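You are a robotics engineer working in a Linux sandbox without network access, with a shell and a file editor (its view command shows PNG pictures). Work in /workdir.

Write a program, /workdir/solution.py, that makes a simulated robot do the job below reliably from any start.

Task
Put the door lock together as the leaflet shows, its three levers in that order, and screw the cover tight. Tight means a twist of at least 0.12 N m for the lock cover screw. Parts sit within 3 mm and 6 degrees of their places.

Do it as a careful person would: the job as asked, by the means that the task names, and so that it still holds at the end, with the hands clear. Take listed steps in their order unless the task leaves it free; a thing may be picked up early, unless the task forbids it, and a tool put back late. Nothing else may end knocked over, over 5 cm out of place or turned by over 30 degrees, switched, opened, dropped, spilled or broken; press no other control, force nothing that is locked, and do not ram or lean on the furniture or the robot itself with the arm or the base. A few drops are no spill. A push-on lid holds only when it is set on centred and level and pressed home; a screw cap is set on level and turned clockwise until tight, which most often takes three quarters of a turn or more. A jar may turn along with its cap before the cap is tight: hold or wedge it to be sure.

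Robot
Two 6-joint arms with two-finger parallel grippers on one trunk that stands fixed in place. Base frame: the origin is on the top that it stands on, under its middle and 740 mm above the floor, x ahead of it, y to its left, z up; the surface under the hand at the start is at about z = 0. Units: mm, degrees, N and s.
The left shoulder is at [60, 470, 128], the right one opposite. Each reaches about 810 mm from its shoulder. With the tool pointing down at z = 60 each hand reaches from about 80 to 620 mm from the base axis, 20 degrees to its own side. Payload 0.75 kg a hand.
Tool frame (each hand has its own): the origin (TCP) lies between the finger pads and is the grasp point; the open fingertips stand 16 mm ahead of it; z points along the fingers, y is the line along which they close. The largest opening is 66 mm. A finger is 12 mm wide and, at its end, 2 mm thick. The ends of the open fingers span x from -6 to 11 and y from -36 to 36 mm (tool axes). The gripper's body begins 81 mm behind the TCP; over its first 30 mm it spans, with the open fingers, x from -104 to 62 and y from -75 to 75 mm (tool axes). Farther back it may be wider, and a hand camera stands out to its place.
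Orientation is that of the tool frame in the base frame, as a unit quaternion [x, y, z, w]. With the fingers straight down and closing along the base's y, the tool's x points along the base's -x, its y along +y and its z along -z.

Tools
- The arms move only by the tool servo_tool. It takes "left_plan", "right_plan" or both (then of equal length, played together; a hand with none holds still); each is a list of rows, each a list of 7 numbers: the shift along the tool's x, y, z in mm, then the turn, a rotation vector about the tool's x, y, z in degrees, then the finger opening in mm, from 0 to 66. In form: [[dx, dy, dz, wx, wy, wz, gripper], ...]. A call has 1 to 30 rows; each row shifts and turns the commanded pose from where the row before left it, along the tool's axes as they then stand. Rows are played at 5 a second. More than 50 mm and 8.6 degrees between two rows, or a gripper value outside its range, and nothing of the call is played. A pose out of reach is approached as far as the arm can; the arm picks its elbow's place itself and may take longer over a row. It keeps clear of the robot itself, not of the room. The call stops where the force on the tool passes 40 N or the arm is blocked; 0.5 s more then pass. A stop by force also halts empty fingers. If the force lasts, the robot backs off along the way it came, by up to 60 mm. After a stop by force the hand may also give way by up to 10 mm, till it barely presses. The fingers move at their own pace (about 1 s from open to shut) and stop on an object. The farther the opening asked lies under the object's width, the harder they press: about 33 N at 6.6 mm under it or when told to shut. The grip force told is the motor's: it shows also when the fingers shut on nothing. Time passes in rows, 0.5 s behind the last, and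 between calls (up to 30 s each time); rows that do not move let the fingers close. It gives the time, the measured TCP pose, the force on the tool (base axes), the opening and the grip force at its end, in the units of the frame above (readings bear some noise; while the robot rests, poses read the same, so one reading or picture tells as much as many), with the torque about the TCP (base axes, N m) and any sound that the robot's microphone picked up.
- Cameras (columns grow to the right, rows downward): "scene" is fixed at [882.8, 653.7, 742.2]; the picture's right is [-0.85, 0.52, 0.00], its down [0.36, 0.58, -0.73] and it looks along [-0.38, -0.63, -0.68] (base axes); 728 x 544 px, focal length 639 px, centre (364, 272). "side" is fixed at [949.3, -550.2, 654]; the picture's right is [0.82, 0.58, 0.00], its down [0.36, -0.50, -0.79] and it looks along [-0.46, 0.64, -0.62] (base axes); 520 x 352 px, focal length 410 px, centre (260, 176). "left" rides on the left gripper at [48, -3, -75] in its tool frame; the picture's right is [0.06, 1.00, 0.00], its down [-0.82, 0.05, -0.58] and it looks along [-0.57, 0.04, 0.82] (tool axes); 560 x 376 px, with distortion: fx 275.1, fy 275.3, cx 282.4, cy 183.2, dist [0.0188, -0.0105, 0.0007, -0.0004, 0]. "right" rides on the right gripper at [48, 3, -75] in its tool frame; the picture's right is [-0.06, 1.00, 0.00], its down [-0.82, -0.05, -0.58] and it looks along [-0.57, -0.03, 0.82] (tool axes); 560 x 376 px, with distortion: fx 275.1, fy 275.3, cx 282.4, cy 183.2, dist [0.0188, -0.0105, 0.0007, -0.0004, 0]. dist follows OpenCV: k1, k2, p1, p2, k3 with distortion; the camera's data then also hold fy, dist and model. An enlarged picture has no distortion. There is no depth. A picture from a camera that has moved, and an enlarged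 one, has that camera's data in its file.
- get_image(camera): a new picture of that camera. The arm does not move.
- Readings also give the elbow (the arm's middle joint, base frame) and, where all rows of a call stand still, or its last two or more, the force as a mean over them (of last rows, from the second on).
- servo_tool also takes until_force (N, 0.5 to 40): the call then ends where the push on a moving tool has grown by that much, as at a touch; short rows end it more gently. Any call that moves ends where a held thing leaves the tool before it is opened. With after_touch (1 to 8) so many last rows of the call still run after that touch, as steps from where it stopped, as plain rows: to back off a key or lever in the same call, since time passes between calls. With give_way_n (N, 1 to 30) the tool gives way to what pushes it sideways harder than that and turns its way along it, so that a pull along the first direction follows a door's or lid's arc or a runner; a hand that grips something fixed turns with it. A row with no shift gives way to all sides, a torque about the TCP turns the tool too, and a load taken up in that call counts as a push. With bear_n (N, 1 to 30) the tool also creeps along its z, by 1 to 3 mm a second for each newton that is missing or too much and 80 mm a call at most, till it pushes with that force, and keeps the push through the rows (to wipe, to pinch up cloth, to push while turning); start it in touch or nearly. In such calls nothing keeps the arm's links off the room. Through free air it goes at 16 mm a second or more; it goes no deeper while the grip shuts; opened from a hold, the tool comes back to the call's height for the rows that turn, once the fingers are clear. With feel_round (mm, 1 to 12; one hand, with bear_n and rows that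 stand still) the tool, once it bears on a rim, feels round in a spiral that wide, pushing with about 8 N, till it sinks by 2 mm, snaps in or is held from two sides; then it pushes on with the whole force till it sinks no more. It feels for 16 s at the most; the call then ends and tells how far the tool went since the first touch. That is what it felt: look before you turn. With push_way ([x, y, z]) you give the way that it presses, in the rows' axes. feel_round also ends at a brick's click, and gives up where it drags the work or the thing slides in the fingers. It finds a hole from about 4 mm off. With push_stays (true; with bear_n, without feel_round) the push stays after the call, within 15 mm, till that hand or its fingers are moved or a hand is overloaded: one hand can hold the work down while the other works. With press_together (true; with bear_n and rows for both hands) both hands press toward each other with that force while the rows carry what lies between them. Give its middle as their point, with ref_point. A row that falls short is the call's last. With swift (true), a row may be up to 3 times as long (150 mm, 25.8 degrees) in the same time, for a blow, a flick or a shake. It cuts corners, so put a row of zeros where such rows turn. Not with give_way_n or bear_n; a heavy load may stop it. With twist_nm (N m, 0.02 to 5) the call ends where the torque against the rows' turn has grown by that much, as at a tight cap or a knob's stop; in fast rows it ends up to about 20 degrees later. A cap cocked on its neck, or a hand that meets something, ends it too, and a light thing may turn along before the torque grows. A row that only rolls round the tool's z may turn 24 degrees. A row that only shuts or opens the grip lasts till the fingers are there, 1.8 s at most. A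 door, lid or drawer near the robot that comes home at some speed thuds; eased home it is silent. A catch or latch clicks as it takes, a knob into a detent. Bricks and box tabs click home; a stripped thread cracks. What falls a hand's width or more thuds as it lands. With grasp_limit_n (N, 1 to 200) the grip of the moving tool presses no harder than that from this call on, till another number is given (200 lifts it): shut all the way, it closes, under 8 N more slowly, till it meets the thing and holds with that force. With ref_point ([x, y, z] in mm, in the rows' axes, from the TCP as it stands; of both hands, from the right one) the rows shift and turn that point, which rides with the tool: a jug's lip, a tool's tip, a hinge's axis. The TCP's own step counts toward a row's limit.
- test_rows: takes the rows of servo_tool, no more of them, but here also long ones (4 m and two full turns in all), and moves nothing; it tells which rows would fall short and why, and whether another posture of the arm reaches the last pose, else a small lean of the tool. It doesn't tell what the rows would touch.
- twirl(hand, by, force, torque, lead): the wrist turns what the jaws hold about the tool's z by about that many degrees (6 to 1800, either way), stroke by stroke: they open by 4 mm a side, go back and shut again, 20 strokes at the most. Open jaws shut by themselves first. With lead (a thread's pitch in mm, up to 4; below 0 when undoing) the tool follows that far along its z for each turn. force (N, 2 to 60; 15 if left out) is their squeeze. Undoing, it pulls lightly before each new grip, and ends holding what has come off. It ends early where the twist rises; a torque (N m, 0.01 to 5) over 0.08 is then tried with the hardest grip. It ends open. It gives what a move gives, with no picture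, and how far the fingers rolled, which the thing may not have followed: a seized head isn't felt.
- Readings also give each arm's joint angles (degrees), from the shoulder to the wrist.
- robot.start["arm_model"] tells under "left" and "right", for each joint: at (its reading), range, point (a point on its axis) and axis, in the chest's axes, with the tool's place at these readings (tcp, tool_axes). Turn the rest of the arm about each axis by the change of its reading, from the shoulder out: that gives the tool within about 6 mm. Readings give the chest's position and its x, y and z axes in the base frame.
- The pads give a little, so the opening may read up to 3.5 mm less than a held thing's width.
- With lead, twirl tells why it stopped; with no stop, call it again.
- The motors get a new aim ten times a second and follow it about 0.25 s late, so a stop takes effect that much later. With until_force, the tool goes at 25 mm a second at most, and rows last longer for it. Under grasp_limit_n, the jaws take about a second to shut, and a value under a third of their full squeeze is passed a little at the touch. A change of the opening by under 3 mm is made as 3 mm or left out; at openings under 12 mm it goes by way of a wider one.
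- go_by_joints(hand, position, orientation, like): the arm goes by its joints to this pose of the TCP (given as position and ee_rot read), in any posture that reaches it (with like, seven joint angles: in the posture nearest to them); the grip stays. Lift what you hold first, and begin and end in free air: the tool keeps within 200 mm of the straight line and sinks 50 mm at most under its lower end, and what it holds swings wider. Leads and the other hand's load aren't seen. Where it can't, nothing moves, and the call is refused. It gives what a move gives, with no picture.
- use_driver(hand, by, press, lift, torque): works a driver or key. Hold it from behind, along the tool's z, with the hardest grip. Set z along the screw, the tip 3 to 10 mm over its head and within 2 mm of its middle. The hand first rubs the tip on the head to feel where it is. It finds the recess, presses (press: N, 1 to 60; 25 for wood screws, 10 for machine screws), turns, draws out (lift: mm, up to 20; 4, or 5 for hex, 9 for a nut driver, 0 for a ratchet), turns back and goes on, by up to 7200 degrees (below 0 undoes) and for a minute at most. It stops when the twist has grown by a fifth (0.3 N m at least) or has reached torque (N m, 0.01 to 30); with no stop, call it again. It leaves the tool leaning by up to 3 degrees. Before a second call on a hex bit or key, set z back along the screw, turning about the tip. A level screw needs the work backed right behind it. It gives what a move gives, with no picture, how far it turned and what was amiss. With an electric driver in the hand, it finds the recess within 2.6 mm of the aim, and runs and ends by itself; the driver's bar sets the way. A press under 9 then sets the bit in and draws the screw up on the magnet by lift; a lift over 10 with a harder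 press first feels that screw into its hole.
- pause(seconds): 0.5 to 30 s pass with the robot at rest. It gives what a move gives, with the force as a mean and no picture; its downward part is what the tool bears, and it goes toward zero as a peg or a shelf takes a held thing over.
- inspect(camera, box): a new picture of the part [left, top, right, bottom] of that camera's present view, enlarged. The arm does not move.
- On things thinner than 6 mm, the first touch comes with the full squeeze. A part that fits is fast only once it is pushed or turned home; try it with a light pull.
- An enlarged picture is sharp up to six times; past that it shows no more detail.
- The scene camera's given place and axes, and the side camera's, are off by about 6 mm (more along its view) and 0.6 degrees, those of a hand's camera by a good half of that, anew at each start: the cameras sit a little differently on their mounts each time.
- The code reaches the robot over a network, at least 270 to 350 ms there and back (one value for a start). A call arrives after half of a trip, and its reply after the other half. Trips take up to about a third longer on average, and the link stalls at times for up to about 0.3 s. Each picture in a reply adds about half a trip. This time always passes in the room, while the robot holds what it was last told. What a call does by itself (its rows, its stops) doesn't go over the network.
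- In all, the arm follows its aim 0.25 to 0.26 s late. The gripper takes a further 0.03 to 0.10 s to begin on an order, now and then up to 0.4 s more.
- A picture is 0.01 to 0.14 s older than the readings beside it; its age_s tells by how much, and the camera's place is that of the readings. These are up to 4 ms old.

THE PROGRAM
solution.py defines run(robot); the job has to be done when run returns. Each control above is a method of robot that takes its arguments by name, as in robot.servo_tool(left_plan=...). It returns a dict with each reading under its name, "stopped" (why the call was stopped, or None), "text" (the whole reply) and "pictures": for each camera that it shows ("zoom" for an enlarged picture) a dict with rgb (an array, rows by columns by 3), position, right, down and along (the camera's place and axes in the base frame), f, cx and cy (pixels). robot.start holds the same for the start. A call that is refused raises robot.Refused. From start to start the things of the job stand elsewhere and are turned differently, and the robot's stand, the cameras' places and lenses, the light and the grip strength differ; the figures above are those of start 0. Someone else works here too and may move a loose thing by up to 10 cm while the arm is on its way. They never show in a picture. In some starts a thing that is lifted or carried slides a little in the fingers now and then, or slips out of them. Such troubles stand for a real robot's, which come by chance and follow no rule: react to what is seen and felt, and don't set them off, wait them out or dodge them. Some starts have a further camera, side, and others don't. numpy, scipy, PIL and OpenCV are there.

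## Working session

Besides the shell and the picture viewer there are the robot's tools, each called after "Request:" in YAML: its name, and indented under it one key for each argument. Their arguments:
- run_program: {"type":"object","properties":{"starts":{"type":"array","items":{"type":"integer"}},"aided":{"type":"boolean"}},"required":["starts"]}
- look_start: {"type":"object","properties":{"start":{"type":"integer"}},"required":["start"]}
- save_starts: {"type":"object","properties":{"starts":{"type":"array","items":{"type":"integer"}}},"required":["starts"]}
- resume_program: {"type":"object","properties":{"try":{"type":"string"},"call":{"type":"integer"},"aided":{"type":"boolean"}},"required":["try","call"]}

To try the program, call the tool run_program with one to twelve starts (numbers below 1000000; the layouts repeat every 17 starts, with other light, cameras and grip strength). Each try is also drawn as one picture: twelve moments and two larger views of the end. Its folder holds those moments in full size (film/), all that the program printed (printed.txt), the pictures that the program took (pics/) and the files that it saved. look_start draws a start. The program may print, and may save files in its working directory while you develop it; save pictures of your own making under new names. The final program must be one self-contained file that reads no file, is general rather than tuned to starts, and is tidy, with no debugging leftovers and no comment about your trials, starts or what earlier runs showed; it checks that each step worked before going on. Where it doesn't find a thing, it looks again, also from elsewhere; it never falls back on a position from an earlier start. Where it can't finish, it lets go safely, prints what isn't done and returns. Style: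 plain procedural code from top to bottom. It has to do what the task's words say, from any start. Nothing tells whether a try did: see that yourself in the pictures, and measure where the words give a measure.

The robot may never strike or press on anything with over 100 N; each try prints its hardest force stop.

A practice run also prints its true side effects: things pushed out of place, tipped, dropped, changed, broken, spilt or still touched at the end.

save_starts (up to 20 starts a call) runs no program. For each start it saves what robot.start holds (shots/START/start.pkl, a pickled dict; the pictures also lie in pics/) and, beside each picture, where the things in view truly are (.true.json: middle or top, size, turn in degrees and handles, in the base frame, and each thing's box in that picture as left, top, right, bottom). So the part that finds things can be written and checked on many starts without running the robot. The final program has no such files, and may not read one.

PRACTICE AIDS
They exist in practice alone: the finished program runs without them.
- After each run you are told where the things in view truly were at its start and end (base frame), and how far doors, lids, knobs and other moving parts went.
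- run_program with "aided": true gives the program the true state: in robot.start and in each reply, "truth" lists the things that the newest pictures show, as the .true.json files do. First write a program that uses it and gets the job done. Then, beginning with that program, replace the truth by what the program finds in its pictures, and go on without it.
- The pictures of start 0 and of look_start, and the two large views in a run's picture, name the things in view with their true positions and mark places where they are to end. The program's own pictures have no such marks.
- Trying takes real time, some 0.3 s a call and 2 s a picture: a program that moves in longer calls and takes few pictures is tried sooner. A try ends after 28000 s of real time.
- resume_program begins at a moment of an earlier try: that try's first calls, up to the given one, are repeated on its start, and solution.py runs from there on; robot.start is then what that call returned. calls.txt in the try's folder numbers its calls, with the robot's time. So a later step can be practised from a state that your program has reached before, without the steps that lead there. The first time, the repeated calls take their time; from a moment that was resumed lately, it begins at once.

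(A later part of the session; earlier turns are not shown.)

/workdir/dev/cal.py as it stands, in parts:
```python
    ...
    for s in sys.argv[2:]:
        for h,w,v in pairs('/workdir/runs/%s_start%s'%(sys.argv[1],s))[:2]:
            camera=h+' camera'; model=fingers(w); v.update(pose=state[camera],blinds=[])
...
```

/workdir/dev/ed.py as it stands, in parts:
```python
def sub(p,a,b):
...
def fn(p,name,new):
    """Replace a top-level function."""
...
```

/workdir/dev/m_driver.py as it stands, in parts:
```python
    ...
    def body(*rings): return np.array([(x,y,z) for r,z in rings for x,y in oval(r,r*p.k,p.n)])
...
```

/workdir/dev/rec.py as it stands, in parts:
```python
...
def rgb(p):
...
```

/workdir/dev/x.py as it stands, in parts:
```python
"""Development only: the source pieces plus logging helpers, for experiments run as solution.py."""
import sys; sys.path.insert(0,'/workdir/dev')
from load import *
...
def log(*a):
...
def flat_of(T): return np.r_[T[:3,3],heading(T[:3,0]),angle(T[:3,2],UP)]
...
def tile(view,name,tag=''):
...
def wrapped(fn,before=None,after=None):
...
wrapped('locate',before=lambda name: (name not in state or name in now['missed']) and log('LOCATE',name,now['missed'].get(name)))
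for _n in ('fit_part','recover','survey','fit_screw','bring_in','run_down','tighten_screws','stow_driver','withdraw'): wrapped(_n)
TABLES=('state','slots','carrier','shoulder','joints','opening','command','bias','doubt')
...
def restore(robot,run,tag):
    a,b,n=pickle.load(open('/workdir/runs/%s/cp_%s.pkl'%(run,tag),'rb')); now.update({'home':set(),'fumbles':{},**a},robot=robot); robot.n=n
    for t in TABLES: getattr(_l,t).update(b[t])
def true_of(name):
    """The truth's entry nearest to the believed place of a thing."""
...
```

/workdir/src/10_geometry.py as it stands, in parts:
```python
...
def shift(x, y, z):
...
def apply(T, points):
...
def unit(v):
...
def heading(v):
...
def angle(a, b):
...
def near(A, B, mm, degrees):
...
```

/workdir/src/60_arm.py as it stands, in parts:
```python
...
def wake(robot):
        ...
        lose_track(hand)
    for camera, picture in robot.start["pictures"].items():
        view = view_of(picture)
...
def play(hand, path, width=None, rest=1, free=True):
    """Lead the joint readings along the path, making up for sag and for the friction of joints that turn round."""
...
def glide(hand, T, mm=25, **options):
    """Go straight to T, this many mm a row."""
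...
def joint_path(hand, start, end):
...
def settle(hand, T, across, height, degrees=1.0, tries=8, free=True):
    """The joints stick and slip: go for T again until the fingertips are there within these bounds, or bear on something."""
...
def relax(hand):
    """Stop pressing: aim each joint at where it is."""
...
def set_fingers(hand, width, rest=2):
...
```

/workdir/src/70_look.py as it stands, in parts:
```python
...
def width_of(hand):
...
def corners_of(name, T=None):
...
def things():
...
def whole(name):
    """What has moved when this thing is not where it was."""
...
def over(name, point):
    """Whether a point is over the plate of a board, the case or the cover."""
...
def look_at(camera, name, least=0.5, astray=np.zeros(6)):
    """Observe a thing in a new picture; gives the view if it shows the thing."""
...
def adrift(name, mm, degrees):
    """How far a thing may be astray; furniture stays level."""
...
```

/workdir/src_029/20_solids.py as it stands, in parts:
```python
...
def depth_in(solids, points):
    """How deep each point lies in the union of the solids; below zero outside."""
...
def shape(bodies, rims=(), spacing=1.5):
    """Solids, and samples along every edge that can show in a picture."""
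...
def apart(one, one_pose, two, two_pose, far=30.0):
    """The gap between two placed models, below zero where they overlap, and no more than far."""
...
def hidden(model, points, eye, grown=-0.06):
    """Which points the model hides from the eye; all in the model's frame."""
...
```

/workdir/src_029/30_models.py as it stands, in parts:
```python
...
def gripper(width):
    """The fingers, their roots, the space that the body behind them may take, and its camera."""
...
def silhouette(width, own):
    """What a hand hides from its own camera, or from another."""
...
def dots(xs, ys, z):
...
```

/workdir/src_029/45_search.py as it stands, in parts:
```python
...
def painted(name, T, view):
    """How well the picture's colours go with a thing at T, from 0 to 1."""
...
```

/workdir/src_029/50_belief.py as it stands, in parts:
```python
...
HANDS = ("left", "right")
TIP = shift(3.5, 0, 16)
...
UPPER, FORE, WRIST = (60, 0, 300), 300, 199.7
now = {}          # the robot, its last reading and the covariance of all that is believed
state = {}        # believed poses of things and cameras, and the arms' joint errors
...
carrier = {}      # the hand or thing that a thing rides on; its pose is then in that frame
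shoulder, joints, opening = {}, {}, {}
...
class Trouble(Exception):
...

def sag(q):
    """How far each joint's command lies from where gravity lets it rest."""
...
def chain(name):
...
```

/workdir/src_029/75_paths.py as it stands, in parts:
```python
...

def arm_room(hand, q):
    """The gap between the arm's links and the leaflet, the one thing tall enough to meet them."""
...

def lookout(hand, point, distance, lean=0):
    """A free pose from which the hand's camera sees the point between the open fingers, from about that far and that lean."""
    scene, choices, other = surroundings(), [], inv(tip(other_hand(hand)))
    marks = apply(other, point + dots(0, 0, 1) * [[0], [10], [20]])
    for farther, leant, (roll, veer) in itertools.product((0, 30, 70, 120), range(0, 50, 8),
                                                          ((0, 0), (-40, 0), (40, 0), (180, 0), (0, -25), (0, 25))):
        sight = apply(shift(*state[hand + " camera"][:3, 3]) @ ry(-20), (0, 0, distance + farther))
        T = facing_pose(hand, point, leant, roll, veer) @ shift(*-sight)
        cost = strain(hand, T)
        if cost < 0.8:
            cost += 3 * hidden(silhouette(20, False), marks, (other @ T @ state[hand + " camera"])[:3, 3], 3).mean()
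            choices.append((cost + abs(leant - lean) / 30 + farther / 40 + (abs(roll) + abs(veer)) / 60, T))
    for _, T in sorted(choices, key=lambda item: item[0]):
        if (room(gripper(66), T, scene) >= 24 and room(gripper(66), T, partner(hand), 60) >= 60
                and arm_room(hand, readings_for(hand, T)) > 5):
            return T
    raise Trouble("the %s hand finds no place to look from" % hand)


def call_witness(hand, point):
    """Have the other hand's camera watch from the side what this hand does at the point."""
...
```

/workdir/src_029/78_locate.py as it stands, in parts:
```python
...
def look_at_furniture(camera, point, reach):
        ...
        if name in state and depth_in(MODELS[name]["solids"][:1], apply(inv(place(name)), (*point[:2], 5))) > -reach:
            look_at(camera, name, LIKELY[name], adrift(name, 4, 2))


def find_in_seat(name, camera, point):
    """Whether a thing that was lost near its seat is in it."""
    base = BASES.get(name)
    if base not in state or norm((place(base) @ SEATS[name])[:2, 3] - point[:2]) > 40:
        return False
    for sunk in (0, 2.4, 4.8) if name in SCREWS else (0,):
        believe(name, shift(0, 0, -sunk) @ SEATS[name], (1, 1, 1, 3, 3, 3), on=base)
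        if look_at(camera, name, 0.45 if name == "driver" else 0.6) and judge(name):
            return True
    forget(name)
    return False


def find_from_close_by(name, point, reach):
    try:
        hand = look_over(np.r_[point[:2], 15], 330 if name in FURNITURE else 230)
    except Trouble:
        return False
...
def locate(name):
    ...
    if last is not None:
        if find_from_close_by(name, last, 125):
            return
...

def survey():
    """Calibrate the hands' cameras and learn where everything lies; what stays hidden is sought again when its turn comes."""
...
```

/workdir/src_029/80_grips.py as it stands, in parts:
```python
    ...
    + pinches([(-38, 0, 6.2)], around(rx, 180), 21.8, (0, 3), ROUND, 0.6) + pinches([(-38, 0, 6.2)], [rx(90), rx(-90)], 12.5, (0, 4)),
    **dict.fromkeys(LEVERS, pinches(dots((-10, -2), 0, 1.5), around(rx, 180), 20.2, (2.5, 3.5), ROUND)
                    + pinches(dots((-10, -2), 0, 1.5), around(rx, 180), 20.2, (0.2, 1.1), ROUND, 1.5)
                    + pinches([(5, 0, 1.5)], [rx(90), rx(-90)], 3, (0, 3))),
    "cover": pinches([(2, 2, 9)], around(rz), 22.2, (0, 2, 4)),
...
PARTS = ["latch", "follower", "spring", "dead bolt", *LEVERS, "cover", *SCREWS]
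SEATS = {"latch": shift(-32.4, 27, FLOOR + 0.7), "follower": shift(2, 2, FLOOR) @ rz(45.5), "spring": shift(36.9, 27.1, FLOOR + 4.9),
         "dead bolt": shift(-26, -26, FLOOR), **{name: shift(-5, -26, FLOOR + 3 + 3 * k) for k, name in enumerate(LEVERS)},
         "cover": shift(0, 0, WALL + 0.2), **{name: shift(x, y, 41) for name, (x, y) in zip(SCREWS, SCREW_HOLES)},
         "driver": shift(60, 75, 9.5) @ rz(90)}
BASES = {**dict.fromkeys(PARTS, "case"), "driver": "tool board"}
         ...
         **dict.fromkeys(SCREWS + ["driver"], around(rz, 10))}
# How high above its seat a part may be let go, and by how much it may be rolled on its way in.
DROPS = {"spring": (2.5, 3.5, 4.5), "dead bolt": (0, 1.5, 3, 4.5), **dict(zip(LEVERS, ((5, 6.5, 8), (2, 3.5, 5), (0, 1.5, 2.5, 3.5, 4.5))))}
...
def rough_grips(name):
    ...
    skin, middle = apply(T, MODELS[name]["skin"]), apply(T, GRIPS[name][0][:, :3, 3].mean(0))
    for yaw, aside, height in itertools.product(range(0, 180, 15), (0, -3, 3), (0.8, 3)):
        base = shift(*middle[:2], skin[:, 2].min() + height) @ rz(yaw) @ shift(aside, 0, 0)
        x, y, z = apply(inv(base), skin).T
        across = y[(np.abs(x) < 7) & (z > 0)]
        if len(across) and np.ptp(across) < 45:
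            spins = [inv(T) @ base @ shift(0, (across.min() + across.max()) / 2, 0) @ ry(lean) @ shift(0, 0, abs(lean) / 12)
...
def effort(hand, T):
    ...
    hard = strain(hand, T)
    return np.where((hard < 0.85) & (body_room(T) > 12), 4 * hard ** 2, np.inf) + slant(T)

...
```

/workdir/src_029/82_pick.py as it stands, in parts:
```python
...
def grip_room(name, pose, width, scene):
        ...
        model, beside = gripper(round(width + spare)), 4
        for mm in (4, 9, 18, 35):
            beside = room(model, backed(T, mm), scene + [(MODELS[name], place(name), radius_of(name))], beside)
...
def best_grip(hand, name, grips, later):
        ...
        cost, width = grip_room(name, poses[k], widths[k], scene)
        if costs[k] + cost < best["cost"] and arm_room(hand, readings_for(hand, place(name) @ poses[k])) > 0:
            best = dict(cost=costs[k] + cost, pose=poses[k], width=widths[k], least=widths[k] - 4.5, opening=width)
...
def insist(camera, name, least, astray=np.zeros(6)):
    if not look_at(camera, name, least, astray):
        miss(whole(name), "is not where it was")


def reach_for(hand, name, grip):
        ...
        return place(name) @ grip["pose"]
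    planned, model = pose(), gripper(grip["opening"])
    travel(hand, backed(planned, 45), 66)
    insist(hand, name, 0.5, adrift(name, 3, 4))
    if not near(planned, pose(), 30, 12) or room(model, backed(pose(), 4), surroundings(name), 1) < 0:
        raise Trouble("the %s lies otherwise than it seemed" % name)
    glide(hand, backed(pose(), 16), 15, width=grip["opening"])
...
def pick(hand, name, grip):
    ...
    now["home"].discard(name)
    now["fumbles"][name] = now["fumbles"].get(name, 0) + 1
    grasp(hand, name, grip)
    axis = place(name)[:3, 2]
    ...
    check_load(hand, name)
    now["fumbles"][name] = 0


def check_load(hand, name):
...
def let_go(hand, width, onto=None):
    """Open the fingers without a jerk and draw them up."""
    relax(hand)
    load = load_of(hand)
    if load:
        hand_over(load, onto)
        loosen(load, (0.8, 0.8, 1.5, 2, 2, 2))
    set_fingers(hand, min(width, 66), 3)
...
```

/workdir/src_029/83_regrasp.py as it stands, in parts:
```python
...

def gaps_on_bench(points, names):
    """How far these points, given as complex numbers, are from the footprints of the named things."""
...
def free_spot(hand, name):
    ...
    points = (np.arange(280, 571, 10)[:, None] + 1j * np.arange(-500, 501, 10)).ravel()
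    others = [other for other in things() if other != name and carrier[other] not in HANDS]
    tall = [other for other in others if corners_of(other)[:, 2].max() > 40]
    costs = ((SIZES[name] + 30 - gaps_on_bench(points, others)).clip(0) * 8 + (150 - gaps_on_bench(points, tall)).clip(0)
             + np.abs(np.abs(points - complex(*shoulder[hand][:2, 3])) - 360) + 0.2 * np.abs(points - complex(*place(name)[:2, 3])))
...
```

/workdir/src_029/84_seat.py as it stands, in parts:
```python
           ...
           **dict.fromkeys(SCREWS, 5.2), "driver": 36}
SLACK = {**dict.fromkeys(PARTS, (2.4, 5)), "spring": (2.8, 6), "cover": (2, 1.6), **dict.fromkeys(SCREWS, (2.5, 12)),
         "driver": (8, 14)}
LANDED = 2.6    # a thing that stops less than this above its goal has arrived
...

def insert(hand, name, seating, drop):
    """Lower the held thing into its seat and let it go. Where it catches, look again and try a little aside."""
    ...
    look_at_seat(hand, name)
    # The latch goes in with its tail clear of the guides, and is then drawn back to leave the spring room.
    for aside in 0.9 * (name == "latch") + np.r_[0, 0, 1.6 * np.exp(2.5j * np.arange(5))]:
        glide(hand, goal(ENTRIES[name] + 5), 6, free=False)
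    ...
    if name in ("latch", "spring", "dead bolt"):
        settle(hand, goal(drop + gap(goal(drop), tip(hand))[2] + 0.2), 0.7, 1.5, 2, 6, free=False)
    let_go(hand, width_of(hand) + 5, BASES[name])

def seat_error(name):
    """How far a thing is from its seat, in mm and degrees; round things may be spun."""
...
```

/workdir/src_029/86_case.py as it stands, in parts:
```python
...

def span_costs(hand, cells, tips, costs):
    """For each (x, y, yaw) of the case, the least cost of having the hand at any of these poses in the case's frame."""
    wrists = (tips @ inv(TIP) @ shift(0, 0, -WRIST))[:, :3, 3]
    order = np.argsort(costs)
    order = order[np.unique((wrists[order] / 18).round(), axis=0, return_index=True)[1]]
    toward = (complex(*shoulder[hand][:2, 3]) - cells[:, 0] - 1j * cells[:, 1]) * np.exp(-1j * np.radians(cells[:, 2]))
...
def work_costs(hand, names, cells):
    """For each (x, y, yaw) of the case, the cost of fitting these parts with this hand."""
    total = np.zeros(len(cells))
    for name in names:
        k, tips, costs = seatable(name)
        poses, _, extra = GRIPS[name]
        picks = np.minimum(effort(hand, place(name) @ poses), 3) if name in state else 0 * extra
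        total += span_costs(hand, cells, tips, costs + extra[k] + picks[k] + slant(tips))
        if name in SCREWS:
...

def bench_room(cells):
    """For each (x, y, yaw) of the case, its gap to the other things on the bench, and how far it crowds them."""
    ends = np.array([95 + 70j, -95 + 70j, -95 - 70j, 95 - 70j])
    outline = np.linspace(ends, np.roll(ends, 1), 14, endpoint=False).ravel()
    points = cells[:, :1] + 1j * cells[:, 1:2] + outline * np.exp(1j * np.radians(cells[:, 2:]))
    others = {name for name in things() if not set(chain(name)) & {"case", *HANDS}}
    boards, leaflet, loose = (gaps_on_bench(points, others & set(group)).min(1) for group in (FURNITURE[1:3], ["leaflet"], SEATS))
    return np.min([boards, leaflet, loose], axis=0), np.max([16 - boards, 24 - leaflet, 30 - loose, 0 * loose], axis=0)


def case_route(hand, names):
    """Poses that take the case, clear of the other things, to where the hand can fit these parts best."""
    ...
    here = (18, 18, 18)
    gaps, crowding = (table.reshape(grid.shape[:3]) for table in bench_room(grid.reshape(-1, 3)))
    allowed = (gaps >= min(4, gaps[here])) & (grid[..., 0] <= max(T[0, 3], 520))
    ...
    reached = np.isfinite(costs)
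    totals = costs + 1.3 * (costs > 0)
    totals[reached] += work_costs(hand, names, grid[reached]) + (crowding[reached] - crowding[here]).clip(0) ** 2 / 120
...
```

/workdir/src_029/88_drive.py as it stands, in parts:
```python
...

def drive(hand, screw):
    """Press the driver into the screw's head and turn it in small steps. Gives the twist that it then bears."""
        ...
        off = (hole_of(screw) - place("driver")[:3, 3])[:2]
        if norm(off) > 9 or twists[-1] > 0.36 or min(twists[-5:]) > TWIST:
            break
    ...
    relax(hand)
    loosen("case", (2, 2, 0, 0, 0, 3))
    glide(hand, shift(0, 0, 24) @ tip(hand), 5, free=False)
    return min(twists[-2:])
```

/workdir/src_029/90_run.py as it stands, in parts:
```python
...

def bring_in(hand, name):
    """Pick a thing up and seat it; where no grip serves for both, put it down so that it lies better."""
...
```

```bash
cd /workdir && cat > /tmp/e2.py <<'E'
import sys; sys.path.insert(0,'/workdir/dev')
from ed import *
# ---- P: arm against the leaflet
sub('src/50_belief.py','''def sag(q):''','''def wrist_of(T):
    return (T @ inv(TIP) @ shift(0, 0, -WRIST))[..., :3, 3]


def sag(q):''')
fn('src/75_paths.py','arm_room','''
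def arm_room(hand, wrists):
    """The gap between the arm's links and the leaflet, the one thing tall enough to meet them, by the place of the wrist."""
    if "leaflet" not in state:
        return np.full(wrists.shape[:-1], 100.0)
    start, upper = shoulder[hand][:3, 3], norm(UPPER)
    way, span = unit(wrists - start), norm(wrists - start, axis=-1, keepdims=True).clip(60, 590)
    along = (upper ** 2 + span ** 2 - FORE ** 2) / (2 * span)
    elbows = start + along * way + np.sqrt(upper ** 2 - along ** 2) * unit(UP - way * way[..., 2:])
    points = np.concatenate([np.linspace(start, elbows, 12)[4:], np.linspace(elbows, start + span * way, 8)[1:]])
    local = apply(inv(place("leaflet") @ shift(0, -96, 0) @ rx(60.6)), points)
    return norm((np.abs(local) * (1, 0, 0) + local * (0, 1, 1) - (210, 304, 0)).clip(0), axis=-1).min(0) - 40


def brushing(hand, wrists):
    """The cost of an arm that comes close to the leaflet."""
    return ((12 - arm_room(hand, wrists)).clip(0) / 10) ** 2
''')
fn('src/75_paths.py','travel','''
def ways_to(hand, T):
    """The knots of ever higher ways to T, in joint readings."""
    start, goal = joints[hand], readings_for(hand, T)
    yield [start, goal]
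    for lift in (4, 8, 14, 22, 32):
        yield [start, raised(start, lift), raised(goal, lift), goal]
    with contextlib.suppress(Trouble):
        up, down = (readings_for(hand, shift(0, 0, 70) @ pose) for pose in (tip(hand), T))
        for lift in (0, 14, 32):
            yield [start, up, raised(up, lift), raised(down, lift), down, goal]


def travel(hand, T, width=None):
    """Go to T by the joints, as high above the things as it takes."""
    scene, load = surroundings() + partner(hand), load_of(hand)
    model = gripper(round(max(width or opening[hand], width_of(hand))))

    def free(q):
        pose = links(hand, q + joint_errors(hand, q))[2]
        least = room(model, pose, scene)
        return np.r_[room(MODELS[load], pose @ state[load], scene, least) if load else least, arm_room(hand, wrist_of(pose)) / 2]

    needed, choices = np.min([free(joints[hand]) - 1, free(readings_for(hand, T)) - 1, (20, 6)], axis=0), []
    for knots in ways_to(hand, T):
        path = [q for a, b in zip(knots, knots[1:]) for q in joint_path(hand, a, b)]
        choices.append(((needed - np.min([free(q) for q in path], axis=0)).clip(0).sum(), path))
        if choices[-1][0] == 0:
            break
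    play(hand, min(choices, key=lambda item: item[0])[1], width)
''')
# ---- E
fn('src/75_paths.py','lookout','''
def lookout(hand, point, distance, lean=0):
    """A free pose from which the hand's camera sees the point between the open fingers, from about that far and that lean."""
    mount, poses, costs = state[hand + " camera"], [], []
    for farther, leant, (roll, veer) in itertools.product((0, 30, 70, 120), range(0, 50, 8),
                                                          ((0, 0), (-40, 0), (40, 0), (180, 0), (0, -25), (0, 25))):
        sight = apply(shift(*mount[:3, 3]) @ ry(-20), (0, 0, distance + farther))
        poses.append(facing_pose(hand, point, leant, roll, veer) @ shift(*-sight))
        costs.append(abs(leant - lean) / 30 + farther / 40 + (abs(roll) + abs(veer)) / 60)
    poses, scene, marks = np.array(poses), surroundings(), point + np.vstack([dots((-8, 8), (-8, 8), 0), (0, 0, 15)])
    hard, eyes = strain(hand, poses), np.repeat((poses @ mount)[:, :3, 3], len(marks), axis=0)
    screens = [(silhouette(20, False), tip(other_hand(hand)))]
    screens += [(model, T) for model, T, radius in scene if radius > 70 and depth_in(model["solids"], apply(inv(T), point)) < 0]
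    covered = [hidden(model, apply(inv(T), np.tile(marks, (len(poses), 1))), apply(inv(T), eyes), 2) for model, T in screens]
    costs = costs + hard + brushing(hand, wrist_of(poses)) + 3 * np.any(covered, axis=0).reshape(len(poses), -1).mean(1)
    for k in np.argsort(costs):
        if hard[k] < 0.8 and room(gripper(66), poses[k], scene) >= 24 and room(gripper(66), poses[k], partner(hand), 60) >= 60:
            return poses[k]
    raise Trouble("the %s hand finds no place to look from" % hand)
''')
sub('src/80_grips.py','''    return np.where((hard < 0.85) & (body_room(T) > 12), 4 * hard ** 2, np.inf) + slant(T)''',
'''    return np.where((hard < 0.85) & (body_room(T) > 12), 4 * hard ** 2, np.inf) + slant(T) + brushing(hand, wrist_of(T))''')
sub('src/82_pick.py','''        if costs[k] + cost < best["cost"] and arm_room(hand, readings_for(hand, place(name) @ poses[k])) > 0:''','''        if costs[k] + cost < best["cost"]:''')
sub('src/86_case.py','''    wrists = (tips @ inv(TIP) @ shift(0, 0, -WRIST))[:, :3, 3]
    order = np.argsort(costs)
''','''    wrists, order = wrist_of(tips), np.argsort(costs)
''')
sub('src/86_case.py','''    total = np.zeros(len(cells))
    for name in names:
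        k, tips, costs = seatable(name)
''','''    total = np.zeros(len(cells))
    for name in names:
        seats = carried(cells, complex(*SEATS[name][:2, 3]))
        total += brushing(hand, np.column_stack([seats.real, seats.imag, np.full(len(cells), 270)]))
        k, tips, costs = seatable(name)
''')
sub('src/86_case.py','''def span_costs(hand, cells, tips, costs):''','''def carried(cells, points):
    """For each (x, y, yaw) of the case, where these points of its plan, given as complex numbers, come to lie."""
    return cells[:, :1] + 1j * cells[:, 1:2] + points * np.exp(1j * np.radians(cells[:, 2:]))


def span_costs(hand, cells, tips, costs):''')
fn('src/86_case.py','bench_room','''
def bench_room(cells):
    """For each (x, y, yaw) of the case, its gap to the other things, how far it crowds them, and how far it hinders a grip."""
    ends = np.array([95 + 70j, -95 + 70j, -95 - 70j, 95 - 70j])
    points = carried(cells, np.linspace(ends, np.roll(ends, 1), 14, endpoint=False).ravel())
    others = {name for name in things() if not set(chain(name)) & {"case", *HANDS}}
    boards, leaflet, loose, hemmed = (gaps_on_bench(points, [corners_of(name) for name in others & set(group)]).min(1)
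                                      for group in (FURNITURE[1:3], ["leaflet"], SEATS, now["hemmed"]))
    return (np.min([boards, leaflet, loose], axis=0), np.max([16 - boards, 24 - leaflet, 30 - loose], axis=0).clip(0),
            np.maximum(34 - loose, 70 - hemmed).clip(0))
''')
sub('src/86_case.py','gaps, crowding = (table','gaps, crowding, hindrance = (table')
sub('src/86_case.py','totals = costs + 1.3 * (costs > 0)','totals = costs + 1.3 * (costs > 0) + hindrance ** 2 / 100')
fn('src/83_regrasp.py','gaps_on_bench','''
def gaps_on_bench(points, bodies):
    """How far these points, given as complex numbers, are from the footprints of the bodies."""
    free = np.ones((700, 500), np.uint8)
    for corners in bodies:
        cv2.fillConvexPoly(free, cv2.convexHull((corners[:, :2] / 2 + (0, 350)).round().astype(np.int32)), 0)
    gaps = 2 * cv2.distanceTransform(free, cv2.DIST_L2, 5).clip(0, 500)
    return gaps[(points.imag / 2 + 350).round().astype(int).clip(0, 699), (points.real / 2).round().astype(int).clip(0, 499)]
''')
sub('src/83_regrasp.py','''    others = [other for other in things() if other != name and carrier[other] not in HANDS]
    tall = [other for other in others if corners_of(other)[:, 2].max() > 40]
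''','''    others = [corners_of(other) for other in things() if other != name and carrier[other] not in HANDS]
    tall = [corners for corners in others if corners[:, 2].max() > 40]
''')
s=open('/workdir/src/83_regrasp.py').read().rstrip('\n')+'''


def rake(hand, name):
    """Draw a thing that offers no grip toward open ground, with the shut fingertips on top of it."""
    model, T, scene = MODELS[name], place(name), surroundings(name)
    rise = apply(T, model["bodies"][0].mean(0)) + np.outer(np.arange(0, 40, 0.5), UP)
    top = rise[np.argmax(depth_in(model["solids"], apply(inv(T), rise)) < 0)]
    skin, ways = apply(T, model["skin"]), np.exp(1j * np.radians(np.arange(0, 360, 15)))
    bodies = [apply(pose, body) for other, pose, _ in scene for body in other["bodies"]]
    bodies = [body for body in bodies if body[:, 2].max() > skin[:, 2].min() + 2]
    gaps = sum(gaps_on_bench(skin[:, :2] @ (1, 1j) + mm * ways[:, None], bodies).min(1).clip(0, 30) for mm in (8, 20, 35))
    pull = shift(35 * ways[gaps.argmax()].real, 35 * ways[gaps.argmax()].imag, 0)
    poses = np.array([facing_pose(hand, top, lean, roll) for lean in (0, 15, 30) for roll in range(-135, 180, 45)])
    costs = effort(hand, poses) + [tightness(min(room(gripper(0), end @ pose, scene) for end in (np.eye(4), pull))) for pose in poses]
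    if costs.min() < np.inf:
        start = poses[costs.argmin()]
        set_fingers(hand, 0)
        travel(hand, backed(start, 30))
        glide(hand, backed(start, 5), 8)
        settle(hand, backed(start, 3), 1.5, 1)
        glide(hand, backed(start, -3), 2, free=False)
        glide(hand, pull @ backed(start, -3), 4, free=False)
        let_go(hand, 0)
    miss(name, "offers the %s hand no grip" % hand)
'''
open('/workdir/src/83_regrasp.py','w').write(s)
# ---- G, I, J, L seats
sub('src/80_grips.py','(0, -3, 3), (0.8, 3)):','(0, -3, 3), (0.8, 3, 6, 9, 12)):')
sub('src/80_grips.py','''pinches(dots((-10, -2), 0, 1.5), around(rx, 180), 20.2, (2.5, 3.5), ROUND)
                    + pinches(dots((-10, -2), 0, 1.5), around(rx, 180), 20.2, (0.2, 1.1), ROUND, 1.5)
''','''[grip for x, cost in ((-17, 0), (-21, 0.2), (-4, 2)) for depths, more in (((2.5, 3.5), 0), ((0.2, 1.1), 1.5))
                             for grip in pinches([(x, 0, 1.5)], around(rx, 180), 20.2, depths, ROUND, cost + more)]
''')
sub('src/80_grips.py','shift(-32.4, 27, FLOOR + 0.7)','shift(-32.8, 27, FLOOR + 0.7)')
sub('src/80_grips.py','shift(36.9, 27.1, FLOOR + 4.9)','shift(36.7, 27.1, FLOOR + 4.9)')
sub('src/80_grips.py','"driver": shift(60, 75, 9.5) @ rz(90)}','"driver": shift(59, 75, 9.5) @ rz(12) @ ry(4) @ rz(78)}')
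sub('src/80_grips.py','''# How high above its seat a part may be let go''','''# The ways in which a part can shift in its seat.
PLAY = {**dict.fromkeys(["latch", "dead bolt"], [shift(x, 0, 0) for x in (-2, 0, 3)]), "follower": [rz(a) for a in (-8, 0, 10)],
        "spring": [np.eye(4), shift(0, 0, 5) @ ry(24), shift(0, 0, 5) @ ry(-24)],
        **dict.fromkeys(LEVERS, [shift(25, 0, 0) @ rz(a) @ shift(-25, 0, 0) for a in (-3.5, 0, 3.5)])}
# How high above its seat a part may be let go''')
sub('src/84_seat.py','''SLACK = {**dict.fromkeys(PARTS, (2.4, 5)), "spring": (2.8, 6), "cover": (2, 1.6), **dict.fromkeys(SCREWS, (2.5, 12)),
         "driver": (8, 14)}''','''SLACK = {**dict.fromkeys(PARTS, (2.4, 5)), "latch": (2, 5), "follower": (2.4, 4.5), "spring": (2.8, 6), "cover": (2, 1.6),
         **dict.fromkeys(SCREWS, (2.5, 12)), "driver": (8, 14)}''')
sub('src/84_seat.py','''    # The latch goes in with its tail clear of the guides, and is then drawn back to leave the spring room.
    for aside in 0.9 * (name == "latch") + np.r_[0, 0, 1.6 * np.exp(2.5j * np.arange(5))]:''','''    entering, staying = offsets_for(name)
    for aside in entering + np.r_[0, 0, 1.6 * np.exp(2.5j * np.arange(5))]:''')
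sub('src/84_seat.py','''goal(drop + gap(goal(drop), tip(hand))[2] + 0.2), 0.7''','''goal(drop + gap(goal(drop), tip(hand))[2] + 0.2, staying), 0.7''')
sub('src/84_seat.py','''def insert(hand, name, seating, drop):''','''def offsets_for(name):
    """How far along the case from its seat a part goes in, and is left.

    The latch goes in with its tail clear of the guides and is then drawn out; the spring goes midway between that tail and its stop."""
    if name == "spring" and "latch" in state:
        return (np.clip((inv(place("case")) @ place("latch") - SEATS["latch"])[0, 3], -1, 3) / 2,) * 2
    return (1.3, -1.0) if name == "latch" else (0.0, 0.0)


def insert(hand, name, seating, drop):''')
fn('src/84_seat.py','seat_error','''
def nearest_seat(name):
    """Of the poses in which a thing is in its seat, the one most like the pose that it has."""
    T = inv(place(BASES[name])) @ place(name)
    return max((SEATS[name] @ alike for alike in ALIKE.get(name, [np.eye(4)])), key=lambda seat: (seat * T)[:3, :3].sum())


def seat_error(name):
    """How far a thing is from its seat, in mm and degrees; a screw or the driver may be lower."""
    step = gap(nearest_seat(name), inv(place(BASES[name])) @ place(name))
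    if name in SCREWS + ["driver"]:
        return norm(step[:3].clip((-np.inf, -np.inf, 0))), angle(place(name)[:3, 2], UP)
    return norm(step[:3]), norm(step[4:] if name == "spring" else step[3:])
''')
# ---- F, N
sub('src/82_pick.py','for mm in (4, 9, 18, 35):','for mm in (4, 9, 18, 30, 45):')
sub('src/82_pick.py','''    if not look_at(camera, name, least, astray):
        miss(whole(name), "is not where it was")
''','''    return look_at(camera, name, least, astray) or miss(whole(name), "is not where it was")
''')
sub('src/82_pick.py','''    planned, model = pose(), gripper(grip["opening"])
    travel(hand, backed(planned, 45), 66)
    insist(hand, name, 0.5, adrift(name, 3, 4))
    if not near(planned, pose(), 30, 12) or room(model, backed(pose(), 4), surroundings(name), 1) < 0:
''','''    planned, model, scene = pose(), gripper(grip["opening"]), surroundings(name)
    wide = max([grip["opening"]] + [width for width in (36, 50, 66) if room(gripper(width), backed(planned, 45), scene) >= 12])
    if wide < 66:
        set_fingers(hand, wide)
    travel(hand, backed(planned, 45), wide)
    insist(hand, name, 0.42 if name in ("case", "cover") else 0.5, adrift(name, 3, 4))
    if not near(planned, pose(), 30, 12) or room(model, backed(pose(), 4), surroundings(name), 1) < 0:
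''')
sub('src/82_pick.py','''    now["fumbles"][name] = 0
''','''    now["fumbles"][name] = 0
    now["hemmed"].discard(name)
''')
# ---- K, M, E
sub('src/78_locate.py','''            look_at(camera, name, LIKELY[name], adrift(name, 4, 2))
''','''            any(look_at(camera, name, LIKELY[name], adrift(name, *astray)) for astray in ((4, 2), (25, 8)))
''')
fn('src/78_locate.py','find_in_seat','''
def find_in_seat(name, camera, point):
    """Whether a thing that was lost near its seat is in it, or lies askew in it."""
    base = BASES.get(name)
    if base not in state or norm((place(base) @ SEATS[name])[:2, 3] - point[:2]) > 40:
        return False
    for sunk in (0, 2.4, 4.8) if name in SCREWS else (0,):
        believe(name, shift(0, 0, -sunk) @ SEATS[name], (1, 1, 1, 3, 3, 3), on=base)
        view = look_at(camera, name, 0.45 if name == "driver" else 0.6)
        if view and (name not in LEVERS or painted(name, place(name), view) > 0.62) and (judge(name) or name in PLAY):
            return True
    forget(name)
    return False
''')
sub('src/78_locate.py','''def find_from_close_by(name, point, reach):
    try:
        hand = look_over(np.r_[point[:2], 15], 330 if name in FURNITURE else 230)
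''','''def find_from_close_by(name, point, reach, lean=0):
    try:
        hand = look_over(np.r_[point[:2], 15], 330 if name in FURNITURE else 230, lean)
''')
sub('src/78_locate.py','''        if find_from_close_by(name, last, 125):''','''        if any(find_from_close_by(name, last, 125, lean) for lean in (0, 40)):''')
# ---- B
sub('src/78_locate.py','''def survey():''','''def examine(hand, name):
    """See a thing from close by and, unless it is in its seat, whether it rather lies another way up or round."""
    view = insist(hand, name, 0.45, adrift(name, 5, 4))
    if judge(name):
        return
    T, middle, firm = place(name), shift(*MIDDLES[name]), np.diag(1.0 / first_spread(name, True) ** 2)
    twins = [rested(name, T @ middle @ flip(180) @ inv(middle), view["pose"][:3, 3]) for flip in (rx, ry, rz)]
    score, rivals = rated(name, view, T, 0.3, firm)[0], [rated(name, view, twin, 1.5, firm) for twin in twins]
    if score < 0.72:
        rivals += [search(name, view, apply(T, MIDDLES[name]), attitudes) for attitudes in ATTITUDES[name]]
    best = max(rivals, key=lambda item: item[0])
    if best[0] > score + 0.03:
        enter(name, view, *best[1:])


def survey():''')
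# ---- H
fn('src/90_run.py','bring_in','''
def choose_grip(hand, name, spot):
    """The best grip on a thing, and what each grip would cost from the next time that it is put down."""
    plans = [seat_costs(hand, name)]
    grip = best_grip(hand, name, GRIPS[name], plans[0])
    while grip["cost"] > len(plans) * TOLL + 1.5 and len(plans) < 4:
        plans.append(detour_costs(hand, name, spot, plans[-1]))
        grip = best_grip(hand, name, GRIPS[name], plans[-1])
    return grip, plans[-2:][0]


def bring_in(hand, name):
    """Pick a thing up and seat it; where no grip serves for both, put it down so that it lies better."""
    look_over(place(name)[:3, 3], hand=hand)
    look_at_furniture(hand, place(name)[:3, 3], 40)
    examine(hand, name)
    if judge(name):
        return
    spot, fumbles = free_spot(hand, name), now["fumbles"].get(name, 0)
    grip, later = choose_grip(hand, name, spot)
    beside_case = apart(MODELS[name], place(name), MODELS["case"], place("case"), 50) < 50 and not over("case", place(name)[:3, 3])
    if (grip["cost"] == np.inf or fumbles > 1) and beside_case and name not in now["hemmed"]:
        return now["hemmed"].add(name)
    if grip["cost"] == np.inf or fumbles % 4 == 2:
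        rough = dict(best_grip(hand, name, rough_grips(name), 0), least=0.8)
        grip = rough if rough["cost"] < np.inf else grip
    now["fumbles"][name] = fumbles + 1
    if grip["cost"] == np.inf or fumbles % 4 == 3:
        rake(hand, name)
    pick(hand, name, grip)
    cost, seating, drop = seat_plan(hand, name, seatings(name))
    detour, T = put_plan(hand, name, spot, later) if cost > TOLL else (np.inf, None)
    if detour < cost:
        put_down(hand, name, T)
    elif cost == np.inf:
        raise Trouble("the %s cannot be seated as it lies in the fingers" % name)
    else:
        insert(hand, name, seating, drop)
        review(hand, name)
''')
sub('src/82_pick.py','''    now["fumbles"][name] = now["fumbles"].get(name, 0) + 1
''','')
# ---- L
sub('src/88_drive.py','''        if norm(off) > 9 or twists[-1] > 0.36 or min(twists[-5:]) > TWIST:''','''        if norm(off) > 9 or np.mean(twists[-2:]) > 0.28 or min(twists[-5:]) > TWIST:''')
sub('src/88_drive.py','''    relax(hand)
    loosen("case", (2, 2, 0, 0, 0, 3))
    glide(hand, shift(0, 0, 24) @ tip(hand), 5, free=False)
    return min(twists[-2:])
''','''    loosen("case", (2, 2, 0, 0, 0, 3))
    draw_out(hand)
    return np.mean(twists[-2:])
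''')
sub('src/88_drive.py','''def drive(hand, screw):''','''def draw_out(hand):
    """Ease the twist off the driver and lift it; a tip that still binds would take the case along."""
    relax(hand)
    start = place("driver")
    for back in (3, 6, 1, 9):
        eased = start @ rz(back) @ inv(state["driver"])
        glide(hand, eased, 5, free=False)
        pull = -glide(hand, shift(0, 0, 7) @ eased, 3, free=False)[hand + "_contact_force"][2]
        if pull < 8 and gap(eased, tip(hand))[2] > 3:
            break
    glide(hand, shift(0, 0, 24) @ eased, 5, free=False)


def drive(hand, screw):''')
# ---- O
fn('src/90_run.py','persist','''
def persist(step, *arguments, tries=20, seconds=1200):
    """Repeat a step until it tells that its work is done. Gives None then, else the reason for its failure."""
    reason, end = "it did not come right", now["reading"]["time_s"] + seconds
    while tries and now["reading"]["time_s"] < end:
        tries -= 1
        try:
            recover()
            if step(*arguments):
                return None
        except Exception as trouble:
            reason = trouble
    return reason
''')
sub('dev/x.py',"{'home':set(),'fumbles':{},**a}","{'home':set(),'fumbles':{},'hemmed':set(),**a}")
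sub('dev/x.py',"for _n in ('fit_part',","wrapped('rake',before=lambda hand,name: log('RAKE',name,flat_of(place(name)),true_of(name)))\nwrapped('draw_out',before=lambda hand: now.__setitem__('z0',tip(hand)[2,3]),after=lambda r,hand: log('  drawn out',tip(hand)[2,3]-now['z0']))\nfor _n in ('examine','fit_part',")
E
python /tmp/e2.py && python /tmp/t1.py 2>&1 | tail -60
```

```text
best_grip right follower  11.88 w 32.0 47 lean 40 [ 0.    1.93 10.1 ]
best_grip right follower ROUGH 4.99 w 16.35 31 lean 15 [-0.26 -0.18 11.05]
   t 3.0 rough 0.1
## 028_start0 follower [ 408.5  -314.96    9.62   79.13    0.87] lift 0.6
best_grip right follower  0.03 w 16.1 31 lean 9 [-0.69  0.    8.06]
best_grip right follower ROUGH 4.38 w 16.07 31 lean 0 [-0.15 -0.    0.7 ]
   t 0.0 rough 0.2
## 028_start0 brass lever [ 531.57 -269.02   17.96   90.11    1.64] lift 8.6
best_grip right brass lever  1.17 w 20.2 35 lean 2 [-17.   0.  -2.]
best_grip right brass lever ROUGH 5.25 w 20.22 35 lean 0 [-13.08   0.07   0.46]
   t 3.5 rough 0.0
## 028_start0 blued lever [ 486.57 -269.28   18.11   89.97    2.17] lift 8.6
best_grip right blued lever  0.85 w 20.2 35 lean 2 [-17.   0.  -2.]
best_grip right blued lever ROUGH 5.28 w 20.31 35 lean 0 [-13.09   0.04   0.33]
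   t 4.2 rough 0.0
## 028_start0 copper lever [ 575.96 -269.43   17.96   89.99    2.07] lift 8.5
best_grip right copper lever  0.73 w 20.2 35 lean 2 [-17.   0.  -2.]
best_grip right copper lever ROUGH 5.27 w 20.3 35 lean 0 [-13.08   0.04   0.37]
   t 7.1 rough 0.0
## 028_start3 brass lever [ 511.97 -321.6    16.95   83.38    0.53] lift 7.7
best_grip right brass lever  2.41 w 20.2 35 lean 1 [-17.  -0.  -1.]
best_grip right brass lever ROUGH 5.65 w 21.81 37 lean 0 [-13.07  -0.01   0.49]
   t 0.0 rough 0.0
## 028_start3 blued lever [ 467.43 -316.23   16.78   83.25    0.53] lift 7.6
best_grip right blued lever  2.07 w 20.2 35 lean 1 [-17.   0.  -1.]
best_grip right blued lever ROUGH 5.66 w 21.84 37 lean 0 [-13.08   0.02   0.56]
   t 0.0 rough 0.0
## 028_start3 copper lever [ 557.3  -326.98   16.76   83.27    0.41] lift 7.6
best_grip right copper lever  1.65 w 20.2 35 lean 10 [-17.43  -0.    -0.96]
best_grip right copper lever ROUGH 5.66 w 21.84 37 lean 0 [-13.08   0.02   0.56]
   t 0.0 rough 0.0
## 028_start13 brass lever [ 518.72 -304.35   17.06   81.1     0.37] lift 8.0
best_grip right brass lever  1.3 w 20.2 35 lean 10 [-17.43   0.    -0.96]
best_grip right brass lever ROUGH 5.62 w 21.7 37 lean 0 [-13.07   0.     0.53]
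   t 0.0 rough 0.0
## 028_start13 blued lever [ 474.63 -297.22   16.89   81.03    0.62] lift 7.9
best_grip right blued lever  0.93 w 20.2 35 lean 10 [-17.43   0.    -0.96]
best_grip right blued lever ROUGH 5.62 w 21.68 37 lean 0 [-13.07   0.02   0.56]
   t 0.0 rough 0.0
## 028_start13 copper lever [ 563.95 -310.86   16.94   81.03    0.55] lift 7.9
best_grip right copper lever  0.77 w 20.2 35 lean 10 [-17.43   0.    -0.96]
best_grip right copper lever ROUGH 5.62 w 21.68 37 lean 0 [-13.07   0.02   0.54]
   t 0.0 rough 0.0
## 028_start2 first screw [450.82 314.7   12.61 106.87  75.67] lift 1.7
best_grip left first screw  2.52 w 9.0 24 lean 36 [-0.   -1.09 10.5 ]
best_grip left first screw ROUGH 2.46 w 9.05 24 lean 0 [-0.15 -3.52  9.19]
   t 3.9 rough 0.1
## 028_start3 first screw [457.45 352.53  11.05 138.11  77.96] lift -0.3
best_grip left first screw  3.08 w 9.0 24 lean 30 [-0.   -0.52 11.33]
best_grip left first screw ROUGH 2.88 w 2.31 17 lean 15 [ 0.12  5.37 12.57]
   t 0.4 rough 0.4
## 028_start5 first screw [478.21 251.46   2.61  38.29  76.38] lift 0.6
best_grip left first screw  5.02 w 9.0 14 lean 28 [-0.   -0.52 11.33]
best_grip left first screw  5.02 w 9.0 14 lean 28 [-0.   -0.52 11.33]
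best_grip left first screw ROUGH 2.89 w 2.34 17 lean 15 [-0.32  5.37 12.56]
   t 14.5 rough 0.3
## 028_start13 first screw [401.64 303.21  10.85  62.73  75.6 ] lift -0.1
best_grip left first screw  2.97 w 9.0 24 lean 36 [-0.   -0.45 11.26]
best_grip left first screw ROUGH 2.95 w 2.79 18 lean 0 [-0.55  4.27 11.88]
   t 0.3 rough 0.6
```

```bash
cd /workdir && python - <<'E'
import sys; sys.path.insert(0,'/workdir/dev')
from ed import *
sub('src/80_grips.py','''        across = y[(np.abs(x) < 7) & (z > 0)]
        if len(across) and np.ptp(across) < 45:''','''        held = (np.abs(x) < 7) & (z > 0)
        across = y[held]
        if len(across) and np.ptp(across) < 45 and z[held].max() > min(height, 4):''')
E
cat > dev/shadow.py <<'E'
"""shadow.py RUN_startS [steps]: the old code (SRC) replays a try; new observe/examine are tried on the same views."""
import sys,os,copy; sys.path.insert(0,'/workdir/dev')
os.environ.setdefault('SRC','src_029')
import load as O
from load import *
N={}
for f in sorted(glob.glob('/workdir/src/*.py')): exec(compile(open(f).read(),f,'exec'),N)
import pickle
TABLES=('state','slots','carrier','shoulder','joints','opening','command','bias','doubt')
class Stop(BaseException): pass
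class Replay:
    def __init__(s,d): s.L=rec.load(d); s.i=0; s.start=s.L[0][2]
    def __getattr__(s,name):
        def call(**k):
            s.i+=1
            if s.i>=len(s.L): raise Stop('end')
            n,kw,r,_=s.L[s.i]
            if n!=name or (n=='inspect' and (kw['camera']!=k['camera'] or np.abs(np.subtract(kw['box'],k['box'])).max()>3)): raise Stop('out of step at %d'%s.i)
            r=dict(r,pictures={c:dict(p) for c,p in r['pictures'].items()})
            if n=='inspect': rec.rgb(r['pictures']['zoom'])
            if 'truth' in r: s.truth=r['truth']
            return r
        return call
def sync():
    for t in TABLES: N[t].clear(); N[t].update(copy.deepcopy(getattr(O,t)))
    N['now'].clear(); N['now'].update(copy.deepcopy({k:v for k,v in O.now.items() if k not in('robot','reading')}),reading=O.now['reading'],hemmed=set())
def flat_of(T): return np.r_[T[:3,3],heading(T[:3,0]),angle(T[:3,2],UP)]
def se(M,name):
    return M['gap'](N['SEATS'][name],inv(M['place']('case'))@M['place'](name)) if name not in('spring','follower') else min((gap(N['SEATS'][name]@a,inv(M['place']('case'))@M['place'](name)) for a in ALIKE[name]),key=lambda g:norm(g[3:]))
_obs=O.observe; flag={}
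def observe(name,view,*a):
    caller=[sys._getframe(k).f_code.co_name for k in (1,2,3)]
    t=O.now['reading']['time_s']
    if caller==['look_at','insist','bring_in']:
        sync(); v=dict(view); N['zoom']=lambda *a: v; scores=[]
        r0=N.setdefault('rated0',N['rated']); 
        def rated(*a): r=r0(*a); scores.append(round(r[0],2)); return r
        N['rated']=rated
        try: N['examine'](view['camera'],name); new=N['place'](name)
        except N['Trouble'] as e: new=None
        ok=_obs(name,view,*a)
        ch=new is not None and ok and not near(new,O.place(name),2,8)
        print(run,t,'EXAMINE',name,ok,scores[:4],max(scores[4:],default=''),'CHANGED %s -> %s'%(flat_of(O.place(name)),flat_of(new)) if ch else '',flush=True)
        return ok
    if name in N['PLAY'] and O.carrier[name]=='case' and view['camera'] in HANDS:
        sync(); v=dict(view); ok2=N['observe'](name,v,*a); ok=_obs(name,view,*a)
        A,B=se(vars(O),name),se(N,name)
        print(run,t,'SEAT',name,ok,ok2,A,*(('NEW',B) if np.abs(A-B).max()>1 else ()),flush=True); return ok
    return _obs(name,view,*a)
O.observe=observe
for run in sys.argv[1:]:
    R=Replay('/workdir/runs/'+run)
    for k in range(1,11):
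        try: a,b,n=pickle.load(open('/workdir/runs/%s/cp_%d.pkl'%(run,k),'rb'))
        except Exception: break
        O.now.clear(); O.now.update(a,robot=R); R.i=n
        for t in TABLES: getattr(O,t).clear(); getattr(O,t).update(b[t])
        try: O.persist(*O.STEPS[k][1:],tries=4)
        except Stop as e: print(run,k,e)
E
(python dev/shadow.py 029_start8 029_start10 029_start4 029_start5 029_start9 029_start12 > /tmp/sh1.txt 2>&1 &) ; timeout 550 python dev/shadow.py 029_start7 029_start13 029_start14 029_start16 029_start11 > /tmp/sh2.txt 2>&1; cat /tmp/sh1.txt /tmp/sh2.txt | grep -v " SEAT " | cut -c5-200
```

```text
start8 161.0 EXAMINE latch True [0.63, 0.3, 0.41, 0.16] 0.76 CHANGED [ 256.92 -174.73   13.3  -102.28  172.47] -> [ 258.05 -175.01    2.66 -102.77    6.13]
start8 189.4 EXAMINE latch True [0.56, 0.32, 0.35, 0.14] 0.7 CHANGED [ 256.47 -174.72   13.33 -102.13  170.22] -> [ 258.06 -175.44    2.95 -102.84    9.04]
start8 203.8 EXAMINE latch True [0.55, 0.32, 0.35, 0.14] 0.7 CHANGED [ 256.54 -174.57   12.79 -102.4   170.73] -> [ 257.92 -175.36    2.74 -103.1     8.44]
start8 234.3 EXAMINE latch True [0.55, 0.32, 0.35, 0.15] 0.69 CHANGED [ 255.49 -175.59   14.5  -102.79  177.73] -> [ 257.59 -175.56    2.63 -102.93    9.47]
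start8 339.1 EXAMINE follower True [0.8, 0.54, 0.54, 0.81]  
start8 391.9 EXAMINE spring True [0.77, 0.75, 0.77, 0.77]  
start8 456.5 EXAMINE dead bolt True [0.57, 0.25, 0.19, 0.27] 0.57 
start8 509.4 EXAMINE brass lever True [0.91, 0.72, 0.29, 0.28]  
start8 565.2 EXAMINE blued lever True [0.88, 0.85, 0.32, 0.31]  
start8 618.8 EXAMINE copper lever True [0.9, 0.85, 0.3, 0.31]  
start7 201.1 EXAMINE latch True [0.83, 0.22, 0.31, 0.17]  
start7 256.5 EXAMINE follower True [0.75, 0.49, 0.49, 0.75]  
start7 279.8 EXAMINE follower True [0.71, 0.46, 0.46, 0.71] 0.71 
start7 330.7 EXAMINE spring False []  
start7 337.4 EXAMINE spring True [0.68, 0.83, 0.82, 0.82] 0.83 CHANGED [ 589.6  -217.12   13.94 -117.41   90.14] -> [ 589.54 -217.35   13.95 -117.49   90.  ]
start7 397.3 EXAMINE dead bolt True [0.85, 0.61, 0.35, 0.41]  
start7 458.5 EXAMINE brass lever True [0.72, 0.72, 0.33, 0.33]  
start7 513.0 EXAMINE brass lever True []  
start7 517.6 EXAMINE blued lever True [0.82, 0.71, 0.3, 0.3]  
start7 573.3 EXAMINE copper lever True [0.75, 0.67, 0.3, 0.3]  
start7 603.5 EXAMINE copper lever True [0.78, 0.65, 0.3, 0.3]  
start7 614.6 EXAMINE copper lever True [0.76, 0.67, 0.31, 0.29]  
start7 625.6 EXAMINE copper lever True [0.77, 0.66, 0.3, 0.3]  
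start13 166.0 EXAMINE latch True [0.79, 0.22, 0.4, 0.15]  
start13 217.5 EXAMINE follower True [0.77, 0.45, 0.45, 0.77]  
start13 271.3 EXAMINE follower True [0.61, 0.39, 0.4, 0.61] 0.61 
start13 321.4 EXAMINE follower True [0.64, 0.42, 0.42, 0.65] 0.64 
start13 378.5 EXAMINE follower True [0.6, 0.39, 0.39, 0.6] 0.6 
start13 517.1 EXAMINE spring True [0.7, 0.7, 0.71, 0.7] 0.71 
start13 584.1 EXAMINE dead bolt True [0.86, 0.26, 0.15, 0.34]  
start13 639.7 EXAMINE brass lever True [0.9, 0.9, 0.32, 0.32]  
start13 708.5 EXAMINE blued lever True [0.78, 0.75, 0.33, 0.33]  
start13 753.7 EXAMINE copper lever True [0.86, 0.82, 0.31, 0.32]  
start13 880.9 EXAMINE cover True [0.85, 0.53, 0.58, 0.42]  
start13 944.0 EXAMINE first screw True [0.71, 0.46, 0.46, 0.58] 0.66 
start13 1133.8 EXAMINE second screw True [0.81, 0.43, 0.43, 0.8]  
start13 1171.2 EXAMINE second screw True [0.78, 0.44, 0.44, 0.79]  
start13 1239.4 EXAMINE second screw True [0.82, 0.47, 0.48, 0.76]  
start13 1276.9 EXAMINE second screw True [0.76, 0.4, 0.41, 0.73]  
start14 318.9 EXAMINE latch True [0.81, 0.31, 0.45, 0.14]  
start14 375.9 EXAMINE follower True [0.78, 0.46, 0.46, 0.78]  
start14 428.6 EXAMINE spring True [0.68, 0.7, 0.67, 0.7] 0.73 
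start14 476.4 EXAMINE spring True [0.76, 0.77, 0.76, 0.77]  
start14 528.5 EXAMINE dead bolt True [0.72, 0.58, 0.16, 0.25]  
start14 565.2 EXAMINE dead bolt True [0.75, 0.32, 0.19, 0.25]  
start14 616.1 EXAMINE brass lever True [0.9, 0.9, 0.33, 0.32]  
start14 665.0 EXAMINE blued lever True [0.7, 0.68, 0.31, 0.31] 0.7 
start14 727.6 EXAMINE copper lever True [0.85, 0.8, 0.31, 0.32]  
start14 805.4 EXAMINE cover True [0.76, 0.36, 0.38, 0.53]  
start14 875.0 EXAMINE first screw True [0.8, 0.45, 0.45, 0.79]  
start14 1004.6 EXAMINE first screw True [0.65, 0.54, 0.51, 0.66] 0.66 
start14 1066.7 EXAMINE first screw True [0.65, 0.45, 0.46, 0.67] 0.68 
start14 1323.9 EXAMINE second screw True [0.64, 0.37, 0.37, 0.63] 0.65 
start14 1333.7 EXAMINE second screw False []  
start14 1347.2 EXAMINE second screw True [0.67, 0.41, 0.41, 0.67] 0.69 
start16 165.5 EXAMINE latch True [0.77, 0.36, 0.42, 0.22]  
start16 179.1 EXAMINE latch True [0.82, 0.32, 0.45, 0.13]  
start16 238.4 EXAMINE follower True [0.8, 0.52, 0.53, 0.8]  
start16 290.8 EXAMINE spring True [0.69, 0.69, 0.69, 0.69] 0.7 
start16 348.0 EXAMINE dead bolt True [0.86, 0.39, 0.17, 0.3]  
start16 407.8 EXAMINE brass lever True [0.92, 0.92, 0.33, 0.33]  
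start16 433.9 EXAMINE brass lever True [0.91, 0.91, 0.32, 0.32]  
start16 485.9 EXAMINE blued lever True [0.88, 0.84, 0.33, 0.33]  
start16 538.0 EXAMINE copper lever True [0.91, 0.86, 0.3, 0.31]  
start16 673.5 EXAMINE cover True [0.85, 0.38, 0.48, 0.49]  
start16 758.5 EXAMINE first screw True [0.78, 0.44, 0.44, 0.78]  
```

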